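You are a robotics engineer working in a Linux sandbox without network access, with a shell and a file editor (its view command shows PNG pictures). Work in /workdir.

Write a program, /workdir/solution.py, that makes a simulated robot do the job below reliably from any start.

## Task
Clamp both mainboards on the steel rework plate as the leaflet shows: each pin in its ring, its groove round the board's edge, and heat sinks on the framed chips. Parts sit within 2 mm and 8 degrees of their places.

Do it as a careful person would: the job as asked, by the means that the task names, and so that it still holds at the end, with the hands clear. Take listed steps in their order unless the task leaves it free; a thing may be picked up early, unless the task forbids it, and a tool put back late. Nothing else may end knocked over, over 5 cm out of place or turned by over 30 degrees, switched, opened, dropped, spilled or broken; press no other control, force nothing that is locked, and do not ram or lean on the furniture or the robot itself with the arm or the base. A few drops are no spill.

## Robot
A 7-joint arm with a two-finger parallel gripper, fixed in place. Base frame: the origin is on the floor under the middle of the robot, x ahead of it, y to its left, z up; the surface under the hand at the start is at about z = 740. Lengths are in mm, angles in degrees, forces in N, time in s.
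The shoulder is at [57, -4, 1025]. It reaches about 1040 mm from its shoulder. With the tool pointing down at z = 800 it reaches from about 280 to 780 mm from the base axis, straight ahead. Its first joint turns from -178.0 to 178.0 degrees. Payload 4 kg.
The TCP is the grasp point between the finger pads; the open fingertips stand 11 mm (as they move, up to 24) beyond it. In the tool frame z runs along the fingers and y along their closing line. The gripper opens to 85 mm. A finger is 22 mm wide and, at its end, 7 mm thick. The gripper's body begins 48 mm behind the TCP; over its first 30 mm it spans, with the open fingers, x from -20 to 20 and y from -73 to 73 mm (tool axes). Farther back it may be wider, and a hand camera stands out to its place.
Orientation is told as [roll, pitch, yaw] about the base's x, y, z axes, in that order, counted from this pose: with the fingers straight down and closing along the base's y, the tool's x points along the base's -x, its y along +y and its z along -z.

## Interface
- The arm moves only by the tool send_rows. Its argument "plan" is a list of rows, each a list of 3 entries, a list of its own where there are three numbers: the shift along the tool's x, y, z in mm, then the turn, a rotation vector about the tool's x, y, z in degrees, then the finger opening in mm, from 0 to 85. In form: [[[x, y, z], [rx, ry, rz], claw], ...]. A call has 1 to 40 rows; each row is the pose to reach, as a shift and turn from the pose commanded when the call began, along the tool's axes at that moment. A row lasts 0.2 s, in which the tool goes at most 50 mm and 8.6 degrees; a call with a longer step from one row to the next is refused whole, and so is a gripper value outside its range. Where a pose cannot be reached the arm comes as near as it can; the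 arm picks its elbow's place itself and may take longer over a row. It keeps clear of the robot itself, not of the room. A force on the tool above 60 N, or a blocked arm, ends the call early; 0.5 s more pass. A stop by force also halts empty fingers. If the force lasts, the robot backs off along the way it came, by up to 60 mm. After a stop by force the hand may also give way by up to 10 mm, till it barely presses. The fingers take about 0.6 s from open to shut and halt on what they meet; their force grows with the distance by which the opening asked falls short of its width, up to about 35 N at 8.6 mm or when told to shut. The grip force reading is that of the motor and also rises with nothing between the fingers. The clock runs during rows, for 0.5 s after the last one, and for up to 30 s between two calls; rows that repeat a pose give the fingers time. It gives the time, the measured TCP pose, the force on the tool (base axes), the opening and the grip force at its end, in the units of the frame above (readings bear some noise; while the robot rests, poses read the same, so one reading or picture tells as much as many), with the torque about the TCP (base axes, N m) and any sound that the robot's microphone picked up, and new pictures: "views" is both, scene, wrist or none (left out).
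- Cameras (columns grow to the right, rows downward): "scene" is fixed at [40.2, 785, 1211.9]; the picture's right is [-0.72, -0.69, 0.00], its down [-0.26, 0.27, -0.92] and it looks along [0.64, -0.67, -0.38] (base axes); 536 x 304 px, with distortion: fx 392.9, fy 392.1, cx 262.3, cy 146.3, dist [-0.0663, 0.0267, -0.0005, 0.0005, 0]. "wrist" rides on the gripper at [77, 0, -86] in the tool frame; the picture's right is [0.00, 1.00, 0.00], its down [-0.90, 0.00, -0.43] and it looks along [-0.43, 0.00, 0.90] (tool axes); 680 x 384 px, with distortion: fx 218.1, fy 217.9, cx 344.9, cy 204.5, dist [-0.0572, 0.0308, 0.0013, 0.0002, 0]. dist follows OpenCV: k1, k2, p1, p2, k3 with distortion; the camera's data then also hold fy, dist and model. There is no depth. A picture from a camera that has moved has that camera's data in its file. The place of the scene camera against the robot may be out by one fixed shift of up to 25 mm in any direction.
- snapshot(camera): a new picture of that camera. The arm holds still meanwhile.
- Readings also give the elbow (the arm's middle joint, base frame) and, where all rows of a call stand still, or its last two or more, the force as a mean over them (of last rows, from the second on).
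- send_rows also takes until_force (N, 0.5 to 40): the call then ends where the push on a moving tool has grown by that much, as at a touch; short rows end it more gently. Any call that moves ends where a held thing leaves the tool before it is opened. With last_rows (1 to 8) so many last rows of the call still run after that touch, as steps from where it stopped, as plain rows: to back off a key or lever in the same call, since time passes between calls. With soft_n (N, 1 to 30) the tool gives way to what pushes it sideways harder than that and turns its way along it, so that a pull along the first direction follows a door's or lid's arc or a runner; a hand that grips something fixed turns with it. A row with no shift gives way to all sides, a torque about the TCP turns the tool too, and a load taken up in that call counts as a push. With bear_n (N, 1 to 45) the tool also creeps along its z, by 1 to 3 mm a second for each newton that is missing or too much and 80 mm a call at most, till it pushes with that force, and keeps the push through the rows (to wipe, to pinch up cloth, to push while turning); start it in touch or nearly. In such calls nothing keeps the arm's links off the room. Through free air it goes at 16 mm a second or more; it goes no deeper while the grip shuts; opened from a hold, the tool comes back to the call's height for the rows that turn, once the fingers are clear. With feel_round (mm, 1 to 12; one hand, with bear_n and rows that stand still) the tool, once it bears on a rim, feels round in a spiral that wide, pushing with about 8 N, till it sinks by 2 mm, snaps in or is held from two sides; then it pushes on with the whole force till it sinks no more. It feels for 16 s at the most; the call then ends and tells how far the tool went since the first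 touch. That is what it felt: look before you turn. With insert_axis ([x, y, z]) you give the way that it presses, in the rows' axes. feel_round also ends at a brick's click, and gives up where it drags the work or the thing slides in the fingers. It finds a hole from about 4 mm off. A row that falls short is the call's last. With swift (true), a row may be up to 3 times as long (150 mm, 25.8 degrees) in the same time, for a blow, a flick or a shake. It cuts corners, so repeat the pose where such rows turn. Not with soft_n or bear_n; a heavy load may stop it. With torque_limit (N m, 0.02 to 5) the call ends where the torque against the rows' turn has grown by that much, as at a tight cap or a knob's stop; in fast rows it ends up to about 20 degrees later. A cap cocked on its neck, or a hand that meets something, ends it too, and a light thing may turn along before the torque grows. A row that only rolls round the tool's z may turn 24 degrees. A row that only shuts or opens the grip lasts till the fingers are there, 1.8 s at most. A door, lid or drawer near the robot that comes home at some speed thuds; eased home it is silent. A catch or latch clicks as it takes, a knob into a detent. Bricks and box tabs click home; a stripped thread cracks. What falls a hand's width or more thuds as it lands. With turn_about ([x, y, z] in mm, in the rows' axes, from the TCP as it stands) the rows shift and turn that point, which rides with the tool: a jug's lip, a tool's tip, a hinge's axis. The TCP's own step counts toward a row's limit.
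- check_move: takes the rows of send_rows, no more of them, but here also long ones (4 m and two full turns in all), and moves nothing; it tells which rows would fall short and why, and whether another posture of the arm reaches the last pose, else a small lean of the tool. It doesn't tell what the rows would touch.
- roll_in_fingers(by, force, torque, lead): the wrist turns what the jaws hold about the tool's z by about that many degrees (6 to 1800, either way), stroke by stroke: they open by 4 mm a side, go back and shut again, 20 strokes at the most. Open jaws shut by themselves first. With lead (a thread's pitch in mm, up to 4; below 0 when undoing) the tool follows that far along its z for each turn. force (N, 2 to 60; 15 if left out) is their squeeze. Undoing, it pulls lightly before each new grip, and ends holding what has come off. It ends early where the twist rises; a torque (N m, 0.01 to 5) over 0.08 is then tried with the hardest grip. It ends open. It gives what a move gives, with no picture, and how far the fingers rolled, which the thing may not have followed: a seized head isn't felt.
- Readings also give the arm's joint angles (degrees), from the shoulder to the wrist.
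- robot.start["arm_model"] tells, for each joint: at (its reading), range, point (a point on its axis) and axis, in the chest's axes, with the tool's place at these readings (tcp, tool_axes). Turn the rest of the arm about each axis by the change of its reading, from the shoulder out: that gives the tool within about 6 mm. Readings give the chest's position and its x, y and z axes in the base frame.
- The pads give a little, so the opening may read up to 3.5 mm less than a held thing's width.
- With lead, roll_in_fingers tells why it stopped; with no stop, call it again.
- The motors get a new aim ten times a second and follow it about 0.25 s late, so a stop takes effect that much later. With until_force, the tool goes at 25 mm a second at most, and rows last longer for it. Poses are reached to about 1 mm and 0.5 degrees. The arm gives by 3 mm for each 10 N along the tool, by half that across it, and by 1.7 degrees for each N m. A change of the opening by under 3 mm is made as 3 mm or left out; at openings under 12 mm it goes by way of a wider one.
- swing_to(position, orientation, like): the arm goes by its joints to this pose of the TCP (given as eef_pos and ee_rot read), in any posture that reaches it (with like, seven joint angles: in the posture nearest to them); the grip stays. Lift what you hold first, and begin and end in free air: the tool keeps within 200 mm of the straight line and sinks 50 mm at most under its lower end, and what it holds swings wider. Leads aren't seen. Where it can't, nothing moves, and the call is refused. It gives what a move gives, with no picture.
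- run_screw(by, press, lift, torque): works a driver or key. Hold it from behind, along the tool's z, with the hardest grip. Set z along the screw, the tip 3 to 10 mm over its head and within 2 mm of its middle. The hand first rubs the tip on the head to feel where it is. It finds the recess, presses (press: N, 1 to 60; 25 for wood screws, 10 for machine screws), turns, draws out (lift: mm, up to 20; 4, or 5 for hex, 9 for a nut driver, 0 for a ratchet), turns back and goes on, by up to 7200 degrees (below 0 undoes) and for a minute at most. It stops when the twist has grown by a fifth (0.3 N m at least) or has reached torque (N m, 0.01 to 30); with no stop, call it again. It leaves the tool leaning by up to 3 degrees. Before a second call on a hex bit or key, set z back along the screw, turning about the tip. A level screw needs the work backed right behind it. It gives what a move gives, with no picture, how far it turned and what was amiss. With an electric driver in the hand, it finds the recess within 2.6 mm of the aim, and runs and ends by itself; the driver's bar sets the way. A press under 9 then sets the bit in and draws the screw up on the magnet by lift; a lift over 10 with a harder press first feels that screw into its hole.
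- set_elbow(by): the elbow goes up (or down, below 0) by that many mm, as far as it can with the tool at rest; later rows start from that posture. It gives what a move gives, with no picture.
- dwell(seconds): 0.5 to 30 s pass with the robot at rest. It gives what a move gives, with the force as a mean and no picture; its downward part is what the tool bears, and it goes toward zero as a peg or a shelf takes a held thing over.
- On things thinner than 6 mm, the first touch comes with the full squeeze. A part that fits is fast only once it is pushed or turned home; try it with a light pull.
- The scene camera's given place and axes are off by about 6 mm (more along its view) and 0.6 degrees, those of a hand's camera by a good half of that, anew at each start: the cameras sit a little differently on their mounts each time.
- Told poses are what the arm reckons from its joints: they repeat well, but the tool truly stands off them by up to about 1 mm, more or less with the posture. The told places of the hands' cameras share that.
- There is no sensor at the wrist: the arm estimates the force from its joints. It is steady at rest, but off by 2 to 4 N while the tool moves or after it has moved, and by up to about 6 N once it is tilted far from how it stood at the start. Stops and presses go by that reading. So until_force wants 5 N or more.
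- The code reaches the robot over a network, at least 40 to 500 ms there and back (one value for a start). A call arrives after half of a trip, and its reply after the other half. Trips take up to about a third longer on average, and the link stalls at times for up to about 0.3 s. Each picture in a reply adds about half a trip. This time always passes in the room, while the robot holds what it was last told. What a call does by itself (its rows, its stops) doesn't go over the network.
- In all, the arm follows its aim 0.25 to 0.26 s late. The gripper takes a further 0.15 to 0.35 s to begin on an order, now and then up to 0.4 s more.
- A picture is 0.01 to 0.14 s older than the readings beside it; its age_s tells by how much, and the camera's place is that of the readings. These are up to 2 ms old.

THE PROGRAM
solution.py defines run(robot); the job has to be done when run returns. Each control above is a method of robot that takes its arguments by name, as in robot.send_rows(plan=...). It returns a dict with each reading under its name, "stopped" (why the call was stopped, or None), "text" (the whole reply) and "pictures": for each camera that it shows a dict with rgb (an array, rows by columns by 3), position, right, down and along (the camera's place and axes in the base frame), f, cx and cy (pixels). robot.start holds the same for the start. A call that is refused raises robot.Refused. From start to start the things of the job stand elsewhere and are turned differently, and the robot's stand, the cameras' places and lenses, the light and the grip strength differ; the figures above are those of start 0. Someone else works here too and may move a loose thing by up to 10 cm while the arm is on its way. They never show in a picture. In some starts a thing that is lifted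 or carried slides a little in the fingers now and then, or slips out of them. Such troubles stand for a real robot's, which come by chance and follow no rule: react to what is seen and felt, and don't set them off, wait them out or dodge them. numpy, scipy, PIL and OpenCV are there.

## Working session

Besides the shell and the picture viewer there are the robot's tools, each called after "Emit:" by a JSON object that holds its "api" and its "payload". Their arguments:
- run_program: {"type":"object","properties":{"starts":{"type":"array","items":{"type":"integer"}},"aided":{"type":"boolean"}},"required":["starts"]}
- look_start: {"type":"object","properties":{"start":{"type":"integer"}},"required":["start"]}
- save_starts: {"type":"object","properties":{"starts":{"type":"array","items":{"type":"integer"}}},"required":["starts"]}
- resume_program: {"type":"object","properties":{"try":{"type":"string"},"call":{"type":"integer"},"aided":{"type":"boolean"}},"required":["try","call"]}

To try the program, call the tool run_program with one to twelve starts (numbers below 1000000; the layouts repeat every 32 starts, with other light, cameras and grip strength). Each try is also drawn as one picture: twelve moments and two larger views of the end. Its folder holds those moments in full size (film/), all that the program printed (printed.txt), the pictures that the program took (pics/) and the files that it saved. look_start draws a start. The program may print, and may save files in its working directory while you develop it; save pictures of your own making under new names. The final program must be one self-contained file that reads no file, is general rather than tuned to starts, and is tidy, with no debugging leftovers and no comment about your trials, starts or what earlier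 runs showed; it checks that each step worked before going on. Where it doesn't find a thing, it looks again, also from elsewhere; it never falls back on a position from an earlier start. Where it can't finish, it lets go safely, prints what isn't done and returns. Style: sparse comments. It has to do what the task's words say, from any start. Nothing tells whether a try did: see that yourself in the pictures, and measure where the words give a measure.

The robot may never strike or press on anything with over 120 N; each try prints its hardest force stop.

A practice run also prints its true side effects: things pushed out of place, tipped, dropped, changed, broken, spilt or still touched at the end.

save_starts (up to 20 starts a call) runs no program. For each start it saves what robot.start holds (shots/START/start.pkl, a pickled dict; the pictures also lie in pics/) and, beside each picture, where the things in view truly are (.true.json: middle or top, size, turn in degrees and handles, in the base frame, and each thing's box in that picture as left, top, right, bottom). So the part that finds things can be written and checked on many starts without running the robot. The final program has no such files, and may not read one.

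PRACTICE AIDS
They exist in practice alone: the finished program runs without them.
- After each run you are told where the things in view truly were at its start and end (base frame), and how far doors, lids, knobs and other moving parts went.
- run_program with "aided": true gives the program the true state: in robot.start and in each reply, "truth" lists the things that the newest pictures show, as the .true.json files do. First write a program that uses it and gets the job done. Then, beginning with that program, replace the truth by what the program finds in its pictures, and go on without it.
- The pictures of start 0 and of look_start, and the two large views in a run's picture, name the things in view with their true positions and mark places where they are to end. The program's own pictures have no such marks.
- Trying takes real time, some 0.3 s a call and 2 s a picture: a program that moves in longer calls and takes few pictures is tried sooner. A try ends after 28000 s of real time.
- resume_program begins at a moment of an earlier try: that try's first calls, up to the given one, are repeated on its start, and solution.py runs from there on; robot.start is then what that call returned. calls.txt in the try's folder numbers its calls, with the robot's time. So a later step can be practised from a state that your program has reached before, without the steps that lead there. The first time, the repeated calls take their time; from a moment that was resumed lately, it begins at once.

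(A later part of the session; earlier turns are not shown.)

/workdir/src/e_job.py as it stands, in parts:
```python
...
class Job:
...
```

```bash
cd /workdir && cat src/e_job.py
```

```text
@dataclass
class Held:
    """A thing in the fingers: its pose in the tool frame, and where the tool can put it back."""
    kind: Kind
    offset: Pose
    width: int
    home: Pose


class Hand:
    """Moves that keep clear of the work and watch the grip."""

    def __init__(self, robot, site):
        self.arm, self.site = Arm(robot), site
        self.planner = Planner(self.arm, site)
        self.mount, self.held = np.zeros(6), None

    def view(self):
        if "wrist" not in (self.arm.reply.get("pictures") or ()):
            self.move([self.arm.aim], until_force=15, look=True)
        return View(self.arm.reply["pictures"]["wrist"], self.arm.pose, self.arm.opening, self.mount)

    def solid(self, claw=None):
        """Points of the hand, with its fingers as they are and as asked, and of what it holds."""
        if self.held:
            return np.vstack([hand_points(self.held.width), self.held.offset(self.held.kind.hull())])
        return np.vstack([hand_points(round(x)) for x in (self.arm.claw, claw or self.arm.claw)])

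    def move(self, path, claw=None, **options):
        done = self.arm.follow(path, claw, **options)
        if self.held and (self.arm.opening < self.held.width - 3.7 or self.arm.reply["grip_force"] < 2):
            self.held = None
            raise Failed("a part slipped out of the fingers")
        return done

    def straight(self, goal, step=45.0, rest=0, **options):
        return self.move(self.arm.line(self.arm.aim, goal, step=step) + [goal] * rest, **options)

    def set_claw(self, claw):
        self.move([self.arm.aim] * 2, claw)

    def rise(self):
        goal = self.planner.hover(self.arm.aim, self.solid())
        if np.linalg.norm(goal.p - self.arm.aim.p) > 1.5 and not self.straight(goal, step=6):
            raise Failed("the hand is caught")

    def unwind(self):
        """A steep lean may flip the wrist. High over the table, swings back to the posture that the plans assume."""
        for point in (vec(440, 0, 1000), vec(400, 0, 1100)):
            if self.arm.flipped and not self.held:
                self.rise()
                self.straight(Pose(point, self.arm.aim.R))
                self.arm.swing(Pose(point, tool(180)))
                note("UNWIND", self.arm.reply["joint angles"])  # dev

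    def go(self, goals, claw=None):
        """Travels to the first of the goals that has a clear way, and gives the view from there."""
        self.unwind()
        arm, planner, solid = self.arm, self.planner, self.solid(claw)
        start = planner.hover(arm.aim, solid)
        for goal in goals:
            if arm.joints(goal) is None or not planner.free(goal, solid):
                continue
            for on_the_way in (claw, None):
                body = self.solid(on_the_way)
                if path := arm.route(start, goal, lambda x: planner.free(x, body)):
                    path = [start] + path if start.p[2] > arm.aim.p[2] + 2 else path
                    if on_the_way != claw:
                        path = [goal] if self.move(path) else None
                    if not (path and self.move(path + [goal] * 2, claw, look=True)):
                        raise Failed("the arm was stopped on its way")
                    return self.view()
        raise Failed("the arm has no clear way")

    def look_at(self, point, slant, earlier=()):
        return self.go(self.planner.viewpoints(point, slant, earlier, self.solid(85)), 85)

    def feel(self, goal, overshoot=4.0):
        """Comes straight down over goal until it bears lightly on something."""
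        arm = self.arm
        for _ in range(5):
            above = goal.at_height(arm.aim.p[2] - 1)
            if self.move([above] + arm.line(above, goal.shifted(-overshoot * UP), step=0.7), until_force=5) and arm.pose.p[2] < arm.aim.p[2] + 1.5:
                break
            depth = arm.pose.p[2] - 2.2
            self.straight(arm.aim.at_height(depth), step=1.2, rest=1, until_force=15, look=True)
            note("   feel %.2f %.2f" % (depth + 2.2 - goal.p[2], arm.pose.p[2] - goal.p[2]), arm.reply["force"])  # dev
            if arm.pose.p[2] > depth + 1:
                return
        raise Failed("nothing was felt where a surface should be")

    def grasp(self, thing, plan):
        """From the hover over a thing, comes down round it and grips."""
        grip, goal = plan.grip, plan.start @ plan.grip.tool
        for _ in range(2):
            if self.straight(goal, step=4, rest=1, until_force=7) or np.linalg.norm(self.arm.pose.p - goal.p) < 1.5:
                break
        else:
            raise Failed("the fingers met something on their way down")
        self.set_claw(grip.width - 5)
        note("   gripped", self.arm.opening, self.arm.reply["grip_force"], goal.local(self.arm.pose.p))  # dev
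        if not grip.width - 3.6 < self.arm.opening < grip.width + 1.5:
            self.set_claw(grip.width + plan.start_spare)
            raise Failed("the fingers did not close on the part as planned")
        self.site.loose.remove(thing)
        self.held = Held(thing.kind, Pose(self.arm.pose.local(plan.start.p) * [1, 0, 1], grip.tool.R.T), grip.width, goal)

    def push(self, board, pusher, path):
        """Bears down behind a board, so that the fingertips can't ride over its edge, and pushes it with their narrow sides."""
        hands = [pose @ pusher.tool for pose in path]
        self.go([self.planner.hover(hands[0], hand_points(pusher.width))], pusher.width)
        self.straight(hands[0].shifted(7 * UP), step=4, until_force=7)
        self.feel(hands[0])
        done = self.move([hand.at_height(self.arm.pose.p[2] - 1.3) for hand in hands], until_force=16)
        board.pose, board.sure = path[-1], False
        self.rise()
        if not done:
            raise Failed("a board met something as it was pushed")

    def release(self, spare):
        """Eases the press and lets go."""
        arm = self.arm
        if arm.aim.p[2] < arm.pose.p[2] - 0.3:
            self.move([Pose(arm.pose.p, arm.aim.R)], until_force=15)
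        held, self.held = self.held, None
        self.set_claw(held.width + spare)

    def set_down(self, goal, spare):
        """Sets the held thing down with the tool at goal, as a loose thing."""
        held = self.held
        self.rise()
        self.go([self.planner.hover(goal, self.solid())])
        self.straight(goal.shifted(7 * UP), step=4, until_force=7)
        self.feel(goal, 7)
        self.site.loose.append(Thing(held.kind, Pose(self.arm.pose(held.offset.p), np.eye(3))))
        self.release(spare)
        self.rise()

    def come_clear(self):
        """Puts back what is held, or else lets it go as low as it can, and rises."""
        if self.held:
            try:
                self.set_down(self.held.home, 8)
            except Failed:
                if self.held:
                    self.straight(self.arm.aim.at_height(self.site.table), step=3, until_force=7)
                    self.release(8)
        self.rise()


class Job:
    def __init__(self, robot):
        self.site = Site()
        self.hand = Hand(robot, self.site)
        self.arm, self.planner = self.hand.arm, self.hand.planner
        self.surveys, self.placings = 0, Counter()

    def find_mat(self):
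        site, views = self.site, [self.hand.view()]
        for y in (0, 300, -300, None):
            try:
                site.find_mat(views)
                break
            except Failed:
                if y is None:
                    raise
                self.arm.swing(Pose(vec(420, y, 1080), tool(180)))
                views.append(self.hand.view())
        site.find_leaflet([])
        self.arm.swing(Pose(vec(440, site.mat.pose.p[1], 980), tool(180)))

    def survey(self):
        """Looks over the mat and round it, from other points each time."""
        site, views = self.site, []
        shift = rz(137 * self.surveys) @ [30 * min(self.surveys, 2), 0, 0]
        self.surveys += 1
        for x, y in ((-150, 180), (60, 180), (60, -180), (-150, -180)):
            point = site.mat.pose([x, y, 217]) + shift
            views.append(self.hand.go([Pose(point - [back, 0, 0], tool(180, tilt)) for back in (0, 50) for tilt in range(0, 26, 5)], 85))
        return views

    def prepare(self):
        """Finds the work place, and calibrates the camera on the plate and its height by touch."""
        site, hand = self.site, self.hand
        overview = self.survey()
        site.find_mat(overview)
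        site.find_leaflet(overview)
        site.find_plate(overview)
        middle, close = site.plate.p, []
        bearing = self.planner.bearing(middle)
        for n, yaw in enumerate(range(60, 301, 60)):
            height, side = ((150, 45), (190, -45))[n % 2]
            goals = [Pose(middle + (height + more) * UP - R @ (CAMERA + [-30, side, 0]), R)
                     for more in (0, 40) for R in (tool(bearing + yaw + turn) for turn in (0, 20, -20))]
            close.append(hand.go(goals, 85))
        site.calibrate(close)
        site.find_loose(overview)
        spots = site.plate(lattice([0], [0, -25, 25, -45, 45], [0]))
        spot = max(spots, key=lambda p: min(45, *(box.gap(p) for box in site.obstacles())))
        goal = Pose(spot + tip_length(16) * UP, tool(bearing + 180))
        hand.go([self.planner.hover(goal, hand_points(16))], 16)
        hand.straight(goal.shifted(10 * UP), step=4, until_force=7)
        hand.feel(goal, 10)
        site.level = self.arm.pose.p[2] - tip_length(self.arm.opening)
        note("level", site.level)  # dev
        hand.rise()
        site.calibrate(close)
        site.find_mat(overview)
        site.find_leaflet(overview)
        site.find_loose(overview)

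    def look_again(self):
        site, views = self.site, self.survey()
        try:
            site.track_plate(views)
        except Failed:
            site.find_plate(views)
        site.find_loose(views)

    def inspect(self, thing):
        """Finds a loose thing's kind and pose from close by, with more views while there is doubt."""
        site, point, views, found = self.site, thing.pose.p, [], None
        others = site.small_things(thing)
        if thing.kind.family == "board":
            for slant in (0, 35, 35):
                views.append(self.hand.look_at(point, slant, views).without(others))
            found = recognise_board(thing.kind, views, point, site.board_heights(point))
        else:
            for n in range(7):
                views.append(self.hand.look_at(point, 35 if n < 3 else 48, views).without(others))
                if n >= 1 + (thing.kind.family == "sink"):
                    found, margin = recognise(thing.kind.colour, views, point, site.floors)
                    if margin > (0.2 if found and found.pose.tilt < 10 else 0.5) or (n > 2 + site.failures(thing) and not found):
                        break
        if not found:
            site.loose.remove(thing)
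            site.setbacks.append(point)
            raise Failed(f"no {thing.kind.colour} {thing.kind.family} is where one was seen")
        thing.kind, thing.pose, thing.sure = found.kind, found.pose, True

    def pick(self, thing, plan):
        """Grips the thing after a last look at it. False if it has moved since the plan was made."""
        hand, claw = self.hand, plan.grip.width + plan.start_spare
        hover = self.planner.hover(plan.start @ plan.grip.tool, hand_points(plan.grip.width))
        view = hand.go([hover], claw).without(self.site.small_things(thing))
        if not (self.site.nearly_placed(thing) or in_sight(thing, view)):
            before = thing.pose
            self.inspect(thing)
            if np.linalg.norm(thing.pose.p - before.p) > 2:
                return False
            hand.go([hover], claw)
        hand.grasp(thing, plan)
        return True

    def lift(self, thing):
        if thing.kind.family == "board" and abs(thing.pose.p[2] - self.site.level - 3.7) < 1.2:
            self.site.stands.append(Box(thing.pose.at_height(self.site.level - 2), vec(14, 24, 4)))
        if thing.kind.round:
            self.unhook(thing)
        self.hand.rise()

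    def unhook(self, pin):
        """Slides a gripped pin off a board's edge, so that it can be lifted."""
        for board in (x for x in self.site.things() if x.sure and x.kind.family == "board"):
            pose = board.pose.levelled()
            local = pose.local(pin.pose.p)
            beyond = abs(local[:2]) - board.kind.size[:2] / 2
            if 0 < beyond.max() < 9 and pin.pose.p[2] < self.site.level + 10:
                out = pose.R[:, beyond.argmax()] * np.sign(local[beyond.argmax()])
                self.hand.held.home = self.arm.aim.shifted((12 - beyond.max()) * out)
                self.hand.straight(self.hand.held.home, step=2)

    def gauge(self, place, rest=None):
        """Measures the plate and the held thing in one picture; gives the place's pose and the thing's pose relative to it.
        With rest, the thing is known to be that far above its place."""
        view, held = self.hand.view(), self.hand.held
        pose = self.arm.pose @ held.offset
        target = (self.site.track_plate([view], [Thing(held.kind, pose)]) @ self.site.target(place)).levelled()
        if rest is not None:
            pose = pose.at_height(target.p[2] + rest)
        pose = refine_held(held.kind, view, pose)
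        before = held.offset  # dev
        if not pose:
            raise Failed(f"the {place.name} doesn't sit in the fingers as it should")
        held.offset = self.arm.pose.inverse() @ pose
        error = target.inverse() @ pose
        note("   gauge", "in hand", held.offset.p - before.p, "error", error.p, rotvec(error.R))  # dev
        return target, error

    def holding_at(self, pose):
        """The tool's pose with the held thing at that pose."""
        return pose @ self.hand.held.offset.inverse()

    def seat_board(self, place):
        """Lowers a board onto its pegs, anew while it lands on top of them."""
        hand = self.hand
        target, _ = self.gauge(place)
        for _ in range(5):
            hand.straight(self.holding_at(target.shifted(7 * UP)), step=4, rest=2, until_force=7, look=True)
            target, _ = self.gauge(place)
            hand.feel(self.holding_at(target))
            target, error = self.gauge(place)
            if error.p[2] < 1.6 and abs(error.p[:2]).max() < 1:
                return
            hand.straight(self.arm.aim.shifted(7 * UP), step=3)
        raise Failed(f"the {place.name} doesn't go onto its pegs")

    def seat_pin(self, place):
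        """Sets a pin on the plate outside its ring and slides it in."""
        target, _ = self.gauge(place)
        outside = self.holding_at(target @ place.entry())
        self.hand.straight(outside.shifted(6 * UP), step=4, until_force=7)
        self.hand.feel(outside)
        self.slide_pin(place, self.arm.pose.p[2] + 0.1)

    def slide_pin(self, place, level):
        """With the tool at that level, slides a pin into its ring, so that its groove takes the board's edge."""
        hand, arm = self.hand, self.arm
        target, error = self.gauge(place, 0)
        hand.move([arm.aim.at_height(level)], until_force=15)
        for _ in range(4):
            before = error.p[0]
            for out, step in ((np.clip(before, 1.6, 4.8), 1.5), (0.5, 1)):
                riding = max(arm.pose.p[2] - level - 0.1, 0)
                start = arm.aim.at_height(np.clip(arm.aim.p[2] - riding, level - 0.9, level))
                goal = self.holding_at(target.shifted(out * target.R[:, 0])).at_height(start.p[2])
                hand.move([start] + arm.line(start, goal, step=step) + [goal], until_force=20, look=out < 1)
                note("   slid %.1f: riding %.2f aim %.2f -> %.2f" % (out, riding, start.p[2] - level, arm.pose.p[2] - level))  # dev
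            target, error = self.gauge(place, 0)
            if abs(error.p[1]) < 0.7 and not 1 < error.p[0] < before - 0.3:  # there, or stopped by the board
                return

    def seat_sink(self, place):
        """Dips a corner of a heat sink into the chip's frame and slides it into the frame's corner. Let go, it settles flat."""
        hand, arm, entry = self.hand, self.arm, place.entry()
        target, _ = self.gauge(place)
        hand.straight(self.holding_at(target @ entry).shifted(6 * UP), step=4, until_force=7)
        hand.feel(self.holding_at(target @ entry))
        hand.move([Pose(arm.pose.p + 0.3 * UP, arm.aim.R)], until_force=15, look=True)
        before = np.inf
        for _ in range(4):
            target, error = self.gauge(place, entry.p[2])
            short = (SINK_SLIDE + 0.5 - (error.p - entry.p) * place.inward) * [1, 1, 0]
            note("   short", short)  # dev
            if not 0.45 < short.max() < before - 0.3:  # there, or stopped by the frame
                return
            before = short.max()
            hand.straight(arm.aim.shifted(target.R @ (place.inward * np.maximum(short, 0))), step=0.8, rest=1, until_force=9, look=True)

    def measure(self, place, views):
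        """A placed thing's pose in the plate's frame, or None if it doesn't show there."""
        site, kind = self.site, place.kind
        others = [Thing(x.kind, site.plate @ pose) for x, pose in site.placed.items() if x is not place and x.board]
        views = [view.without(others if kind.family == "board" else []) for view in views]
        pose = kind.top.search(views, site.plate @ site.placed[place], 5, 0.5)[0]
        pose, share = kind.top.fit(views, pose, [1, 1, 1, FIRM, FIRM, FIRM] if kind.round else [1, 1, 1, 2, 2, 2])
        error = (site.plate @ site.target(place)).inverse() @ pose  # dev
        note("   audit", place.name, error.p, rotvec(error.R), "share %.2f" % share)  # dev
        return site.plate.inverse() @ pose if share > 0.4 else None

    def sits_well(self, place, pose):
        """A small part gets two tries for the best fit. Then less will do, still within the 2 mm and 8 degrees asked for."""
        if pose is None:
            return False
        error = self.site.target(place).inverse() @ pose
        shift, height, turn = (1.6, 0.7, 3.5) if place.board and self.placings[place] < 3 else (1.75, 1.1, 6.5)
        return np.linalg.norm(error.p[:2]) < shift and abs(error.p[2]) < height and (place.kind.round or turn_between(error.R, np.eye(3)) < turn)

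    def overlook(self, board, side, doubted):
        """A view of a board with the whole plate round it, and the plate's pose in that view."""
        site, goals = self.site, []
        yaw = site.plate.yaw + 90 + 180 * (abs(wrap(site.plate.yaw - 90 - self.planner.bearing(site.plate.p))) > 90)
        for tilt, turn in itertools.product((0, 8, 16), (0, 15, -15)):
            R = tool(yaw + turn, tilt, self.planner.bearing(site.plate.p))
            eye = site.plate(board.pose.p * [0.8, 0, 0]) + tool(yaw) @ [75 - abs(side) / 2, side, -142 - tilt]
            goals.append(Pose(eye - R @ CAMERA, R))
        view = self.hand.go(goals, 85)
        return view, site.track_plate([view], doubted=doubted)

    def audit(self, board):
        """Checks a board and all that is on it. What is amiss in two pairs of views counts as loose again, and with the board all does."""
        site, sights = self.site, []
        doubtful = group = [place for place in PLACES if place in site.placed and board in (place, place.board)]
        for side in (65, 30):
            sights += [self.overlook(board, x, group) for x in (side, -side)]
            views = [view.moved(site.plate @ plate.inverse()) for view, plate in sights]
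            poses = {place: self.measure(place, views) for place in group}
            heights = [pose.p[2] - place.pose.p[2] for place, pose in poses.items() if pose]
            poses = {place: pose and pose.shifted(-np.median(heights + [0, 0]) * UP) for place, pose in poses.items()}
            for place in doubtful:
                if self.sits_well(place, poses[place]):
                    site.placed[place] = poses[place].levelled().at_height(place.pose.p[2])
                    doubtful = [x for x in doubtful if x is not place]
            if not doubtful:
                return
        for place in group if board in doubtful else doubtful:
            note("AMISS", place.name)  # dev
            last = site.placed.pop(place)
            site.loose.append(Thing(place.kind, site.plate @ (poses[place] or last), poses[place] is not None))

    def choose(self, place):
        """The loose thing to handle next for a place: one that is in the way, or else the nearest that may suit."""
        site = self.site
        spot = Box(site.plate @ site.target(place), place.kind.size / 2)
        things = [x for x in site.loose if x.kind is place.kind]
        things = things or [x for x in site.loose if not x.sure and x.kind in WARM_KINDS and place.kind in WARM_KINDS]
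        if not things:
            raise Failed(f"no part is in sight for the {place.name}")
        thing = min(things, key=lambda x: (site.failures(x) // 2, spot.gap(x.pose.p)))
        strays = [x for x in site.loose if x is not thing and x.kind.family != "board" and not (place.board and site.nearly_placed(x))]
        return min([x for x in strays if spot.gap(x.pose.p) < 24] + [thing], key=lambda x: site.failures(x) // 3), thing

    def advance(self, place):
        """One step toward filling a place: a close look at a thing, setting it aside upright, or placing it."""
        thing, wanted = self.choose(place)
        note("==", place.name, thing.kind.colour, thing.kind.size[0], thing.pose.p, thing.sure)  # dev
        try:
            if not thing.sure:
                self.inspect(thing)
            elif plan := thing is wanted and thing.pose.tilt < 50 and self.planner.direct(thing, place):
                note("   plan", plan.grip.tool.p, "yaw %.0f" % (plan.start @ plan.grip.tool).yaw, plan.start_spare, plan.end_spare)  # dev
                if self.pick(thing, plan):
                    self.seat(thing, place, plan)
            else:
                self.set_aside(thing)
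        except Failed:
            if thing.sure:
                self.site.setbacks.append(thing.pose.p)
            raise

    def seat(self, thing, place, plan):
        """Brings the gripped thing to its place. A pin that stands just outside its ring is slid in without lifting."""
        site, hand, off = self.site, self.hand, plan.end.inverse() @ plan.start
        if place.kind.round and -2.5 < off.p[0] < 10 and abs(off.p[1]) < 4 and abs(off.p[2]) < 0.8 and turn_between(off.R, np.eye(3)) < 10:
            note("   NUDGE", off.p)  # dev
            self.slide_pin(place, self.arm.aim.p[2])
        else:
            self.lift(thing)
            hand.go([self.planner.hover(self.holding_at(site.plate @ site.target(place) @ place.entry()), hand.solid())])
            {"board": self.seat_board, "pin": self.seat_pin, "sink": self.seat_sink}[place.kind.family](place)
        hand.release(plan.end_spare)
        site.placed[place] = site.target(place)
        self.placings[place] += 1
        hand.rise()
        self.audit(place.board or place)

    def set_aside(self, thing):
        """Moves a thing to a clear spot; where the fingers have no room for that, turns to its neighbours."""
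        near = [x for x in self.site.loose if x is not thing and np.linalg.norm(x.pose.p - thing.pose.p) < thing.kind.size[1] / 2 + 45]
        if unsure := [x for x in near if not x.sure and self.site.failures(x) < 2]:
            self.inspect(unsure[0])
            return
        if way := thing.kind.family == "board" and self.planner.slide(thing):
            note("   slide", way[0].tool.p, way[1][-1].p, way[1][-1].yaw, len(way[1]))  # dev
            self.hand.push(thing, *way)
            return
        for other in [thing] + near:
            if plan := other.sure and other.kind.family != "board" and self.planner.restage(other):
                note("   restage", plan.grip.tool.p, "slants %.0f %.0f" % (180 - (plan.start @ plan.grip.tool).tilt, 180 - (plan.end @ plan.grip.tool).tilt), "end tilt %.0f" % plan.end.tilt, plan.end.p)  # dev
                if self.pick(other, plan):
                    self.lift(other)
                    self.hand.set_down(plan.end @ plan.grip.tool, plan.end_spare)
                    self.site.setbacks += [plan.end.p] * bool(plan.start.tilt < 10)
                return
        raise Failed(f"the fingers can't get at a {thing.kind.colour} {thing.kind.family}")

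    def open_places(self):
        return [place for place in PLACES if place not in self.site.placed]

    def begin(self):
        self.find_mat()
        for tries_left in (2, 1, 0):
            try:
                return self.prepare()
            except Failed as trouble:
                note("TROUBLE", trouble)  # dev
                if not tries_left:
                    raise
                self.hand.rise()

    def work(self):
        self.begin()
        steps, stale, checked = Counter(), False, False
        while not checked:
            place = next(iter(self.open_places()), None)
            steps[place] += 1
            if steps[place] > 60:
                raise Failed("too many tries")
            try:
                if stale:
                    self.hand.come_clear()
                    self.look_again()
                    stale = False
                if place:
                    self.advance(place)
                else:
                    for board in BOARDS:
                        self.audit(board)
                    checked = not self.open_places()
            except Failed as trouble:
                print(f"Looking again: {trouble}.")
                steps[place] += 3
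                stale = True

    def withdraw(self):
        self.hand.come_clear()
        point = vec(440, self.arm.aim.p[1], 960)
        self.hand.go([Pose(point, tool(180)), self.arm.aim.at_height(960)], 85)


def run(robot):
    robot = Logged(robot)  # dev
    job = Job(robot)
    robot.job = job  # dev
    try:
        job.work()
        print("Both boards are clamped and all heat sinks are in place.")
    except Exception as trouble:
        import traceback; traceback.print_exc(file=__import__("sys").stdout)  # dev
        print(f"Stopped: {trouble}. Not done: {', '.join(place.name for place in job.open_places()) or 'the last check'}.")
    finally:  # dev
        robot.save()  # dev
    try:
        if job.site.leaflet:
            job.withdraw()
    except Exception as trouble:
        print(f"The hand could not withdraw: {trouble}.")
    robot.save(True)  # dev
```

```bash
cd /workdir && cat dev/mkres.py dev/build.py; python3 dev/build.py && python3 dev/mkres.py 041_start105 40
```

```text
"""usage: mkres.py RUN CALL [extra files] -> builds a solution that goes on from that call with the logged state"""
import sys,pickle,subprocess
run,call=sys.argv[1],int(sys.argv[2])
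L=pickle.load(open(f'/workdir/runs/{run}/log.pkl','rb'))
e=[x for x in L if x['call']==call+1][0]; p=[x for x in L if x['call']==call][0]
state={k:e[k] for k in ('mount','level','plate','placed')}; state['claw']=p.get('claw',85); state['aim']=p['aim']
open('/tmp/res.py','w').write(f'''
def _begin(self):
    e = pickle.loads({pickle.dumps(state)!r})
    STATE["call"] = {call}
    site = self.site
    self.hand.mount[:] = e["mount"]
    self.arm.claw = e["claw"]
    site.level, site.plate = e["level"], Pose(*e["plate"])
    site.placed = {{PLACES[i]: Pose(*x) for i, x in e["placed"].items()}}
    site.mat = Box(Pose(site.plate.p - 9 * UP, np.eye(3)), vec(130, 300, 3))
    site.leaflet = Box(Pose(vec(1200, 0, 800), np.eye(3)), vec(10, 10, 10))
    views = self.survey()
    site.find_mat(views); site.find_leaflet(views); site.track_plate(views); site.find_loose(views)
Job.begin = _begin
''')
subprocess.run(['python3','/workdir/dev/build.py','/tmp/res.py']+sys.argv[3:])
import glob,sys
src=''.join(open(f).read() for f in sorted(glob.glob('/workdir/src/*.py')))
if sys.argv[1:]==['final']:
    src=''.join(l for l in src.splitlines(True) if not l.rstrip().endswith('# dev'))
else:
    src+=open('/workdir/dev/devhead.py').read()
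    for f in sys.argv[1:]: src+='\n\n'+open(f).read()
compile(src,'solution.py','exec')
open('/workdir/solution.py','w').write(src); print(len(src.splitlines()),'lines')
1797 lines
1813 lines
```

Emit:
{"api": "resume_program", "payload": {"try": "041_start105", "call": 40}}

```text
start 105: the program ran to its end; ended at 728 s after 278 calls; force stops 0; side effects: none; picture: runs/049_start105/film.png
truly, at the start (base frame, mm): customer mainboard middle [665.0, 135.0, 756.0], turned -90.0 degrees; donor mainboard middle [665.0, 230.0, 756.0], turned -90.0 degrees; steel rework plate middle [608.0, -6.0, 753.0], turned 172.0 degrees; red clamp pin middle [672.0, -138.0, 754.0], turned 83.0 degrees; red clamp pin middle [737.0, -245.0, 754.0], turned 153.0 degrees; blue clamp pin middle [461.0, -360.0, 754.0], turned 22.0 degrees; blue clamp pin middle [614.0, -315.0, 754.0], turned 44.0 degrees; yellow clamp pin middle [676.0, -262.0, 754.0], turned 60.0 degrees; red clamp pin middle [504.0, -385.0, 747.0], turned 179.0 degrees; red clamp pin middle [656.0, -226.0, 754.0], turned 44.0 degrees; blue clamp pin middle [719.0, -139.0, 754.0], turned 63.0 degrees; blue clamp pin middle [476.0, -302.0, 754.0], turned 28.0 degrees; large heat sink middle [739.0, 135.0, 751.0], turned 145.0 degrees; small heat sink middle [375.0, -61.0, 745.0], turned 135.0 degrees; large heat sink middle [600.0, 287.0, 751.0], turned 3.0 degrees; small heat sink middle [478.0, 286.0, 751.0], turned -19.0 degrees
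truly, at the end (base frame, mm): customer mainboard middle [665.0, -14.0, 758.0], turned 172.0 degrees; donor mainboard middle [554.0, 2.0, 758.0], turned 172.0 degrees; steel rework plate middle [610.0, -6.0, 753.0], turned 172.0 degrees; red clamp pin middle [665.0, -54.0, 760.0], turned 90.0 degrees; red clamp pin middle [544.0, -37.0, 760.0], turned -170.0 degrees; blue clamp pin middle [582.0, -2.0, 760.0], turned 14.0 degrees; blue clamp pin middle [691.0, -20.0, 760.0], turned 36.0 degrees; yellow clamp pin middle [634.0, -25.0, 760.0], turned 66.0 degrees; red clamp pin middle [566.0, 40.0, 760.0], turned 139.0 degrees; red clamp pin middle [666.0, 26.0, 760.0], turned 66.0 degrees; blue clamp pin middle [640.0, 6.0, 760.0], turned 11.0 degrees; blue clamp pin middle [526.0, 0.0, 760.0], turned 50.0 degrees; large heat sink middle [669.0, -30.0, 763.0], turned 171.0 degrees; small heat sink middle [660.0, 7.0, 763.0], turned 171.0 degrees; large heat sink middle [553.0, 18.0, 763.0], turned -8.0 degrees; small heat sink middle [543.0, -18.0, 763.0], turned -7.0 degrees
```

```bash
cd /workdir && grep -v "audit\|gauge\|feel\|slid \|short\|gripped" runs/049_start105/printed.txt | cut -c1-170 | head -50
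```

```text
[44 148] leaflet [172.51   2.25  -3.  ] -0.25 218.0 mat [590.   -33.   742.48] 0.0 [148.5 339.    3. ]
[44 148]    plate moved [-0.24  0.09 -0.13] [ 0.04 -0.02  0.04] share [0.61]
[44 148]    boards green [(array([544.26,  15.7 , 754.48]), np.float32(2.39)), (array([746.31, 137.19, 754.48]), np.float32(1.22))]
[44 148]    blob copper 16.0 [739. 137.] 25 292.5 0.59
[44 148]    blob copper 16.0 [599. 288.] 27 249.75 0.57
[44 148]    blob blue 15.0 [ 461. -359.] -142 227.25 0.69
[44 148]    blob red 15.0 [ 505. -382.] -5 191.25 0.87
[44 148]    blob blue 15.0 [ 476. -300.] -144 180.0 0.66
[44 148]    blob blue 15.0 [ 614. -313.] -144 177.75 0.71
[44 148]    blob red 15.0 [ 655. -224.] -4 177.75 0.52
[44 148]    blob red 15.0 [ 671. -136.] -5 168.75 0.35
[44 148]    blob yellow 15.0 [ 675. -261.] 53 164.25 0.58
[44 148]    blob red 15.0 [ 737. -244.] -1 164.25 0.54
[44 148]    blob blue 15.0 [ 719. -137.] -146 162.0 0.53
[44 148]    blob copper 11.0 [378. -62.] 23 159.75 0.49
[44 148]    blob copper 11.0 [477. 287.] 28 126.0 0.53
[44 148] == donor board green 46.0 [546.3   21.44 754.48] False
[47 156]    board green [np.float64(0.35), np.float64(0.59)] [544.79  15.28 759.13] yaw 177.7 tilt 3.4 share 0.91
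[47 156] == donor board green 46.0 [544.79  15.28 759.13] True
[47 156]    plan [13.92  0.   13.1 ] yaw -3 12 8
[52 170]    plate moved [ 0.18  0.2  -0.03] [ 0.02  0.01 -0.11] share [0.98]
[52 170]    held share 0.93
[53 172]    plate moved [ 0.24  0.02 -0.32] [ 0.01 -0.02  0.03] share [0.96]
[53 172]    held share 0.94
[55 177]    plate moved [-0.12 -0.24 -0.01] [ 0.04  0.   -0.03] share [0.99]
[55 177]    held share 0.94
[59 184]    plate moved [-0.23 -0.    0.46] [ 0.01 -0.04  0.04] share [0.97]
[60 186]    plate moved [ 0.16 -0.16  0.15] [-0.04  0.03  0.05] share [0.92]
[60 186] == yellow pin of the customer board yellow 15.0 [ 675.38 -260.57  753.48] False
[62 190]    upright yellow [ 676.18 -260.15  752.88] dz -0.59 share 0.81 coloured 1.00
[62 190] == yellow pin of the customer board yellow 15.0 [ 676.18 -260.15  753.48] True
[62 190]    plan [ 0.    0.   24.85] yaw -15 12 8
[63 193]    in sight 0.73
[67 200]    plate moved [-0.18  0.22 -0.23] [ 0.06 -0.03 -0.11] share [0.89]
[67 200]    held share 1.00
[70 207]    plate moved [-0.11  0.01  0.29] [ 0.05 -0.05 -0.09] share [0.96]
[70 207]    held share 1.00
[73 211]    plate moved [ 0.25 -0.29  0.04] [ 0.06  0.03 -0.06] share [0.92]
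[73 211]    held share 0.96
[76 218]    plate moved [-0.23  0.35  0.28] [ 0.04 -0.11  0.15] share [0.97]
[77 219]    plate moved [ 0.18 -0.04  0.4 ] [-0.05 -0.05  0.04] share [0.98]
[77 219] == blue pin of the customer board blue 15.0 [ 719.   -136.81  753.48] False
[79 223]    upright blue [ 718.86 -137.11  753.23] dz -0.25 share 0.98 coloured 1.00
[79 223] == blue pin of the customer board blue 15.0 [ 718.86 -137.11  753.48] True
[79 223]    plan [ 0.    0.   24.85] yaw 45 12 5
[80 226]    in sight 0.20
[84 234]    plate moved [0.01 0.08 0.25] [-0.01 -0.05  0.01] share [0.93]
[84 234]    held share 1.00
[87 239]    plate moved [-0.04 -0.22  0.01] [ 0.06 -0.07 -0.07] share [0.89]
[87 239]    held share 1.00
```

View /workdir/runs/049_start105/film.png

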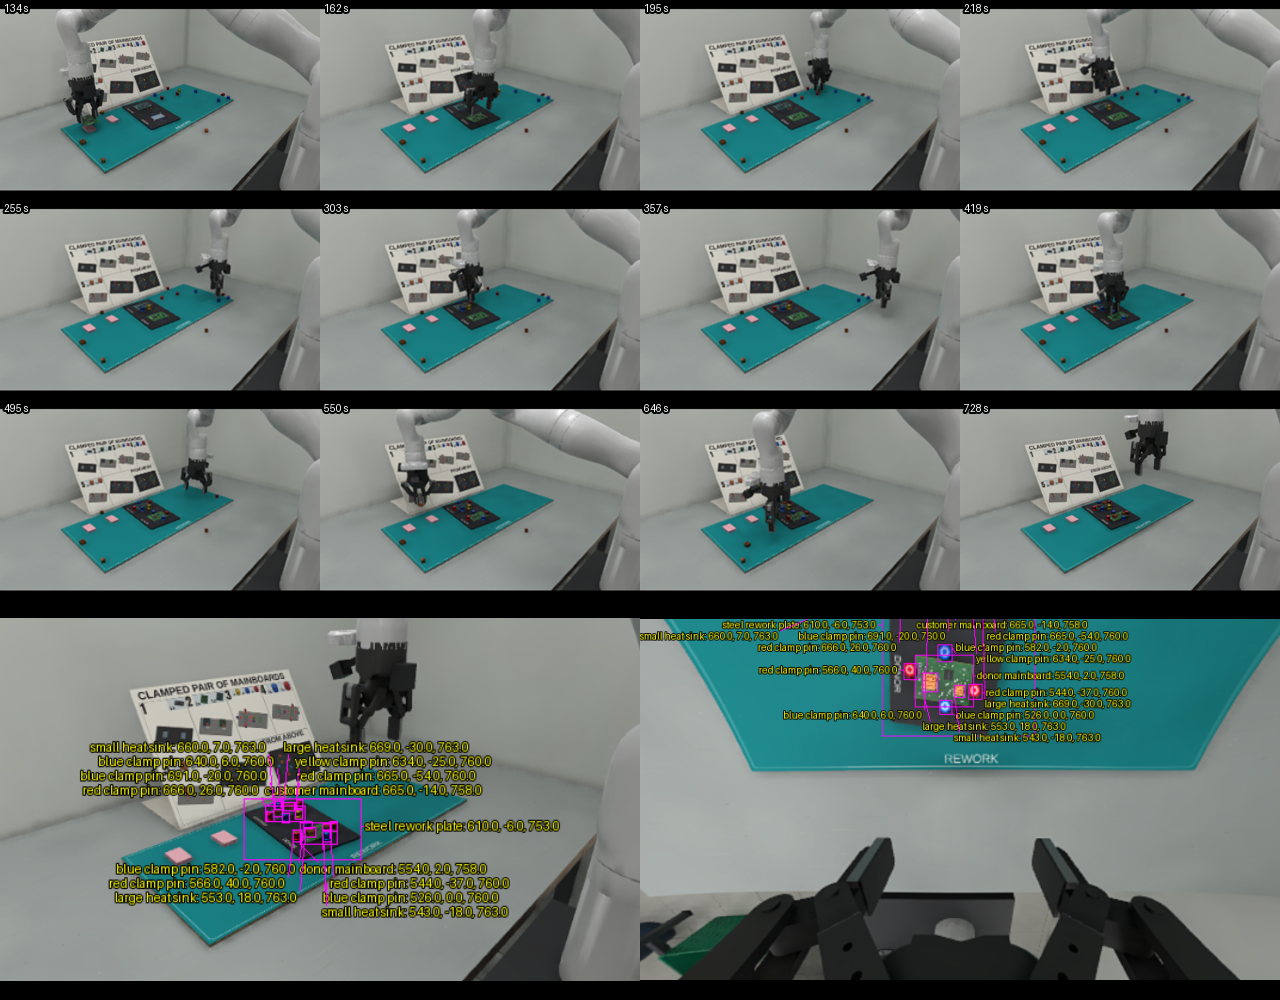

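```bash
cd /workdir && cat > /tmp/only_board.py <<'E'
_open = Job.open_places
def _open_boards(self):
    return [p for p in _open(self) if p.board is None]
Job.open_places = _open_boards
E
python3 dev/mkres.py 041_start105 176 /tmp/only_board.py; ls runs | tail -12
```

```text
1819 lines
041_start108
041_start97
041_start98
041_start99
042_start105
043_start105
044_start105
045_start105
046_start105
047_start105
048_start105
049_start105
```

Emit:
{"api": "resume_program", "payload": {"try": "041_start105", "call": 176}}

```text
start 105: the program ran to its end; ended at 703 s after 57 calls; force stops 0; side effects: none; picture: runs/050_start105/film.png
truly, at the start (base frame, mm): customer mainboard middle [665.0, 135.0, 756.0], turned -90.0 degrees; donor mainboard middle [665.0, 230.0, 756.0], turned -90.0 degrees; steel rework plate middle [608.0, -6.0, 753.0], turned 172.0 degrees; red clamp pin middle [672.0, -138.0, 754.0], turned 83.0 degrees; red clamp pin middle [737.0, -245.0, 754.0], turned 153.0 degrees; blue clamp pin middle [461.0, -360.0, 754.0], turned 22.0 degrees; blue clamp pin middle [614.0, -315.0, 754.0], turned 44.0 degrees; yellow clamp pin middle [676.0, -262.0, 754.0], turned 60.0 degrees; red clamp pin middle [504.0, -385.0, 747.0], turned 179.0 degrees; red clamp pin middle [656.0, -226.0, 754.0], turned 44.0 degrees; blue clamp pin middle [719.0, -139.0, 754.0], turned 63.0 degrees; blue clamp pin middle [476.0, -302.0, 754.0], turned 28.0 degrees; large heat sink middle [739.0, 135.0, 751.0], turned 145.0 degrees; small heat sink middle [375.0, -61.0, 745.0], turned 135.0 degrees; large heat sink middle [600.0, 287.0, 751.0], turned 3.0 degrees; small heat sink middle [478.0, 286.0, 751.0], turned -19.0 degrees
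truly, at the end (base frame, mm): customer mainboard middle [663.0, -14.0, 758.0], turned 172.0 degrees; donor mainboard middle [553.0, 3.0, 758.0], turned 172.0 degrees; steel rework plate middle [608.0, -6.0, 753.0], turned 172.0 degrees; red clamp pin middle [672.0, -138.0, 754.0], turned 83.0 degrees; red clamp pin middle [737.0, -245.0, 754.0], turned 153.0 degrees; blue clamp pin middle [461.0, -360.0, 754.0], turned 22.0 degrees; blue clamp pin middle [614.0, -315.0, 754.0], turned 44.0 degrees; yellow clamp pin middle [676.0, -262.0, 754.0], turned 60.0 degrees; red clamp pin middle [504.0, -385.0, 747.0], turned 179.0 degrees; red clamp pin middle [656.0, -226.0, 754.0], turned 44.0 degrees; blue clamp pin middle [719.0, -139.0, 754.0], turned 63.0 degrees; blue clamp pin middle [476.0, -302.0, 754.0], turned 28.0 degrees; large heat sink middle [739.0, 135.0, 751.0], turned 145.0 degrees; small heat sink middle [375.0, -61.0, 745.0], turned 135.0 degrees; large heat sink middle [600.0, 287.0, 751.0], turned 3.0 degrees; small heat sink middle [478.0, 286.0, 751.0], turned -19.0 degrees
```

```bash
cd /workdir && grep -v "audit\|blob\|plate moved\|held share" runs/050_start105/printed.txt | cut -c1-170 | head -50
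```

```text
[180 562] leaflet [173.1   1.5  -3. ] 0.15038228034973145 219.5 mat [589.8  -32.96 742.48] 0.15038228034973145 [149.1  338.85   3.  ]
[180 562]    boards green [(array([529.98, 138.72, 754.48]), np.float32(2.39)), (array([746.04, 137.35, 754.48]), np.float32(1.19))]
[180 562] == donor board green 46.0 [530.2  138.65 754.48] False
[183 571]    board green [np.float64(0.28), np.float64(0.73), np.float64(0.36)] [530.09 138.86 746.89] yaw -137.2 tilt 0.0 share 0.86
[183 571] == donor board green 46.0 [530.09 138.86 747.18] True
[183 571]    slide [33.   -0.   18.45] [558.14 186.32 747.18] -102.15891927052239 21
[188 591]    feel -0.23 -0.33 [-1.3, 0.1, 5.2]
[190 598] == donor board green 46.0 [558.14 186.32 747.18] False
[193 604]    board green [np.float64(0.3), np.float64(0.62), np.float64(0.36)] [551.6  189.19 746.93] yaw -102.2 tilt 0.2 share 0.87
[193 604] == donor board green 46.0 [551.6  189.19 747.18] True
[193 604]    slide [ 0.   45.   21.84] [447.05 211.82 747.18] -102.21512794792699 38
[197 619]    feel -0.12 -0.12 [-1.0, -0.2, 4.0]
[199 629] == donor board green 46.0 [447.05 211.82 747.18] False
[202 636]    board green [np.float64(0.28), np.float64(0.5), np.float64(0.35)] [443.36 212.73 746.89] yaw -101.8 tilt 0.2 share 0.79
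[202 636] == donor board green 46.0 [443.36 212.73 747.18] True
[202 636]    plan [ -0.   -26.    16.99] yaw -12 12 8
[205 647]    gripped 45.9 19.3 [0.18 0.43 0.17]
[207 652]    gauge in hand [0.93 0.46 2.08] error [ 0.03  0.63 25.54] [-2.08 -0.2   0.48]
[208 654]    gauge in hand [-0.43  0.23  0.06] error [-0.15 -0.77  6.43] [-1.24  0.11 -0.12]
[210 659]    feel 3.22 2.82 [-2.2, -0.1, 4.0]
[210 659]    gauge in hand [-0.15  0.19  0.36] error [-0.1  -0.51  2.38] [-0.31 -0.06 -0.18]
[212 662]    gauge in hand [ 0.37 -0.35 -0.14] error [ 0.07 -0.38  6.99] [-0.24  0.09 -0.19]
[214 666]    feel 2.30 2.30 [-1.5, -0.1, 3.8]
[214 666]    gauge in hand [-0.19  0.12  0.08] error [-0.15 -0.68  2.54] [ 0.07 -0.32 -0.1 ]
[216 668]    gauge in hand [ 0.23 -0.03  0.16] error [-0.05 -0.72  6.5 ] [ 0.13 -0.2  -0.12]
[218 673]    feel 2.34 2.34 [-1.7, 0.3, 4.1]
[218 673]    gauge in hand [-0.01  0.12 -0.12] error [-0.08 -0.64  2.43] [ 0.08 -0.36 -0.08]
[220 675]    gauge in hand [-0.3  -0.16 -0.26] error [ 0.01 -0.71  6.89] [ 0.05 -0.24 -0.15]
[222 680]    feel 0.16 0.06 [-1.5, 0.4, 4.4]
[222 680]    gauge in hand [0.34 0.22 0.23] error [ 0.14 -0.33 -0.12] [ 0.08 -0.13 -0.14]
Both boards are clamped and all heat sinks are in place.
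[233 703] END
                                                                                                                                                                          
```

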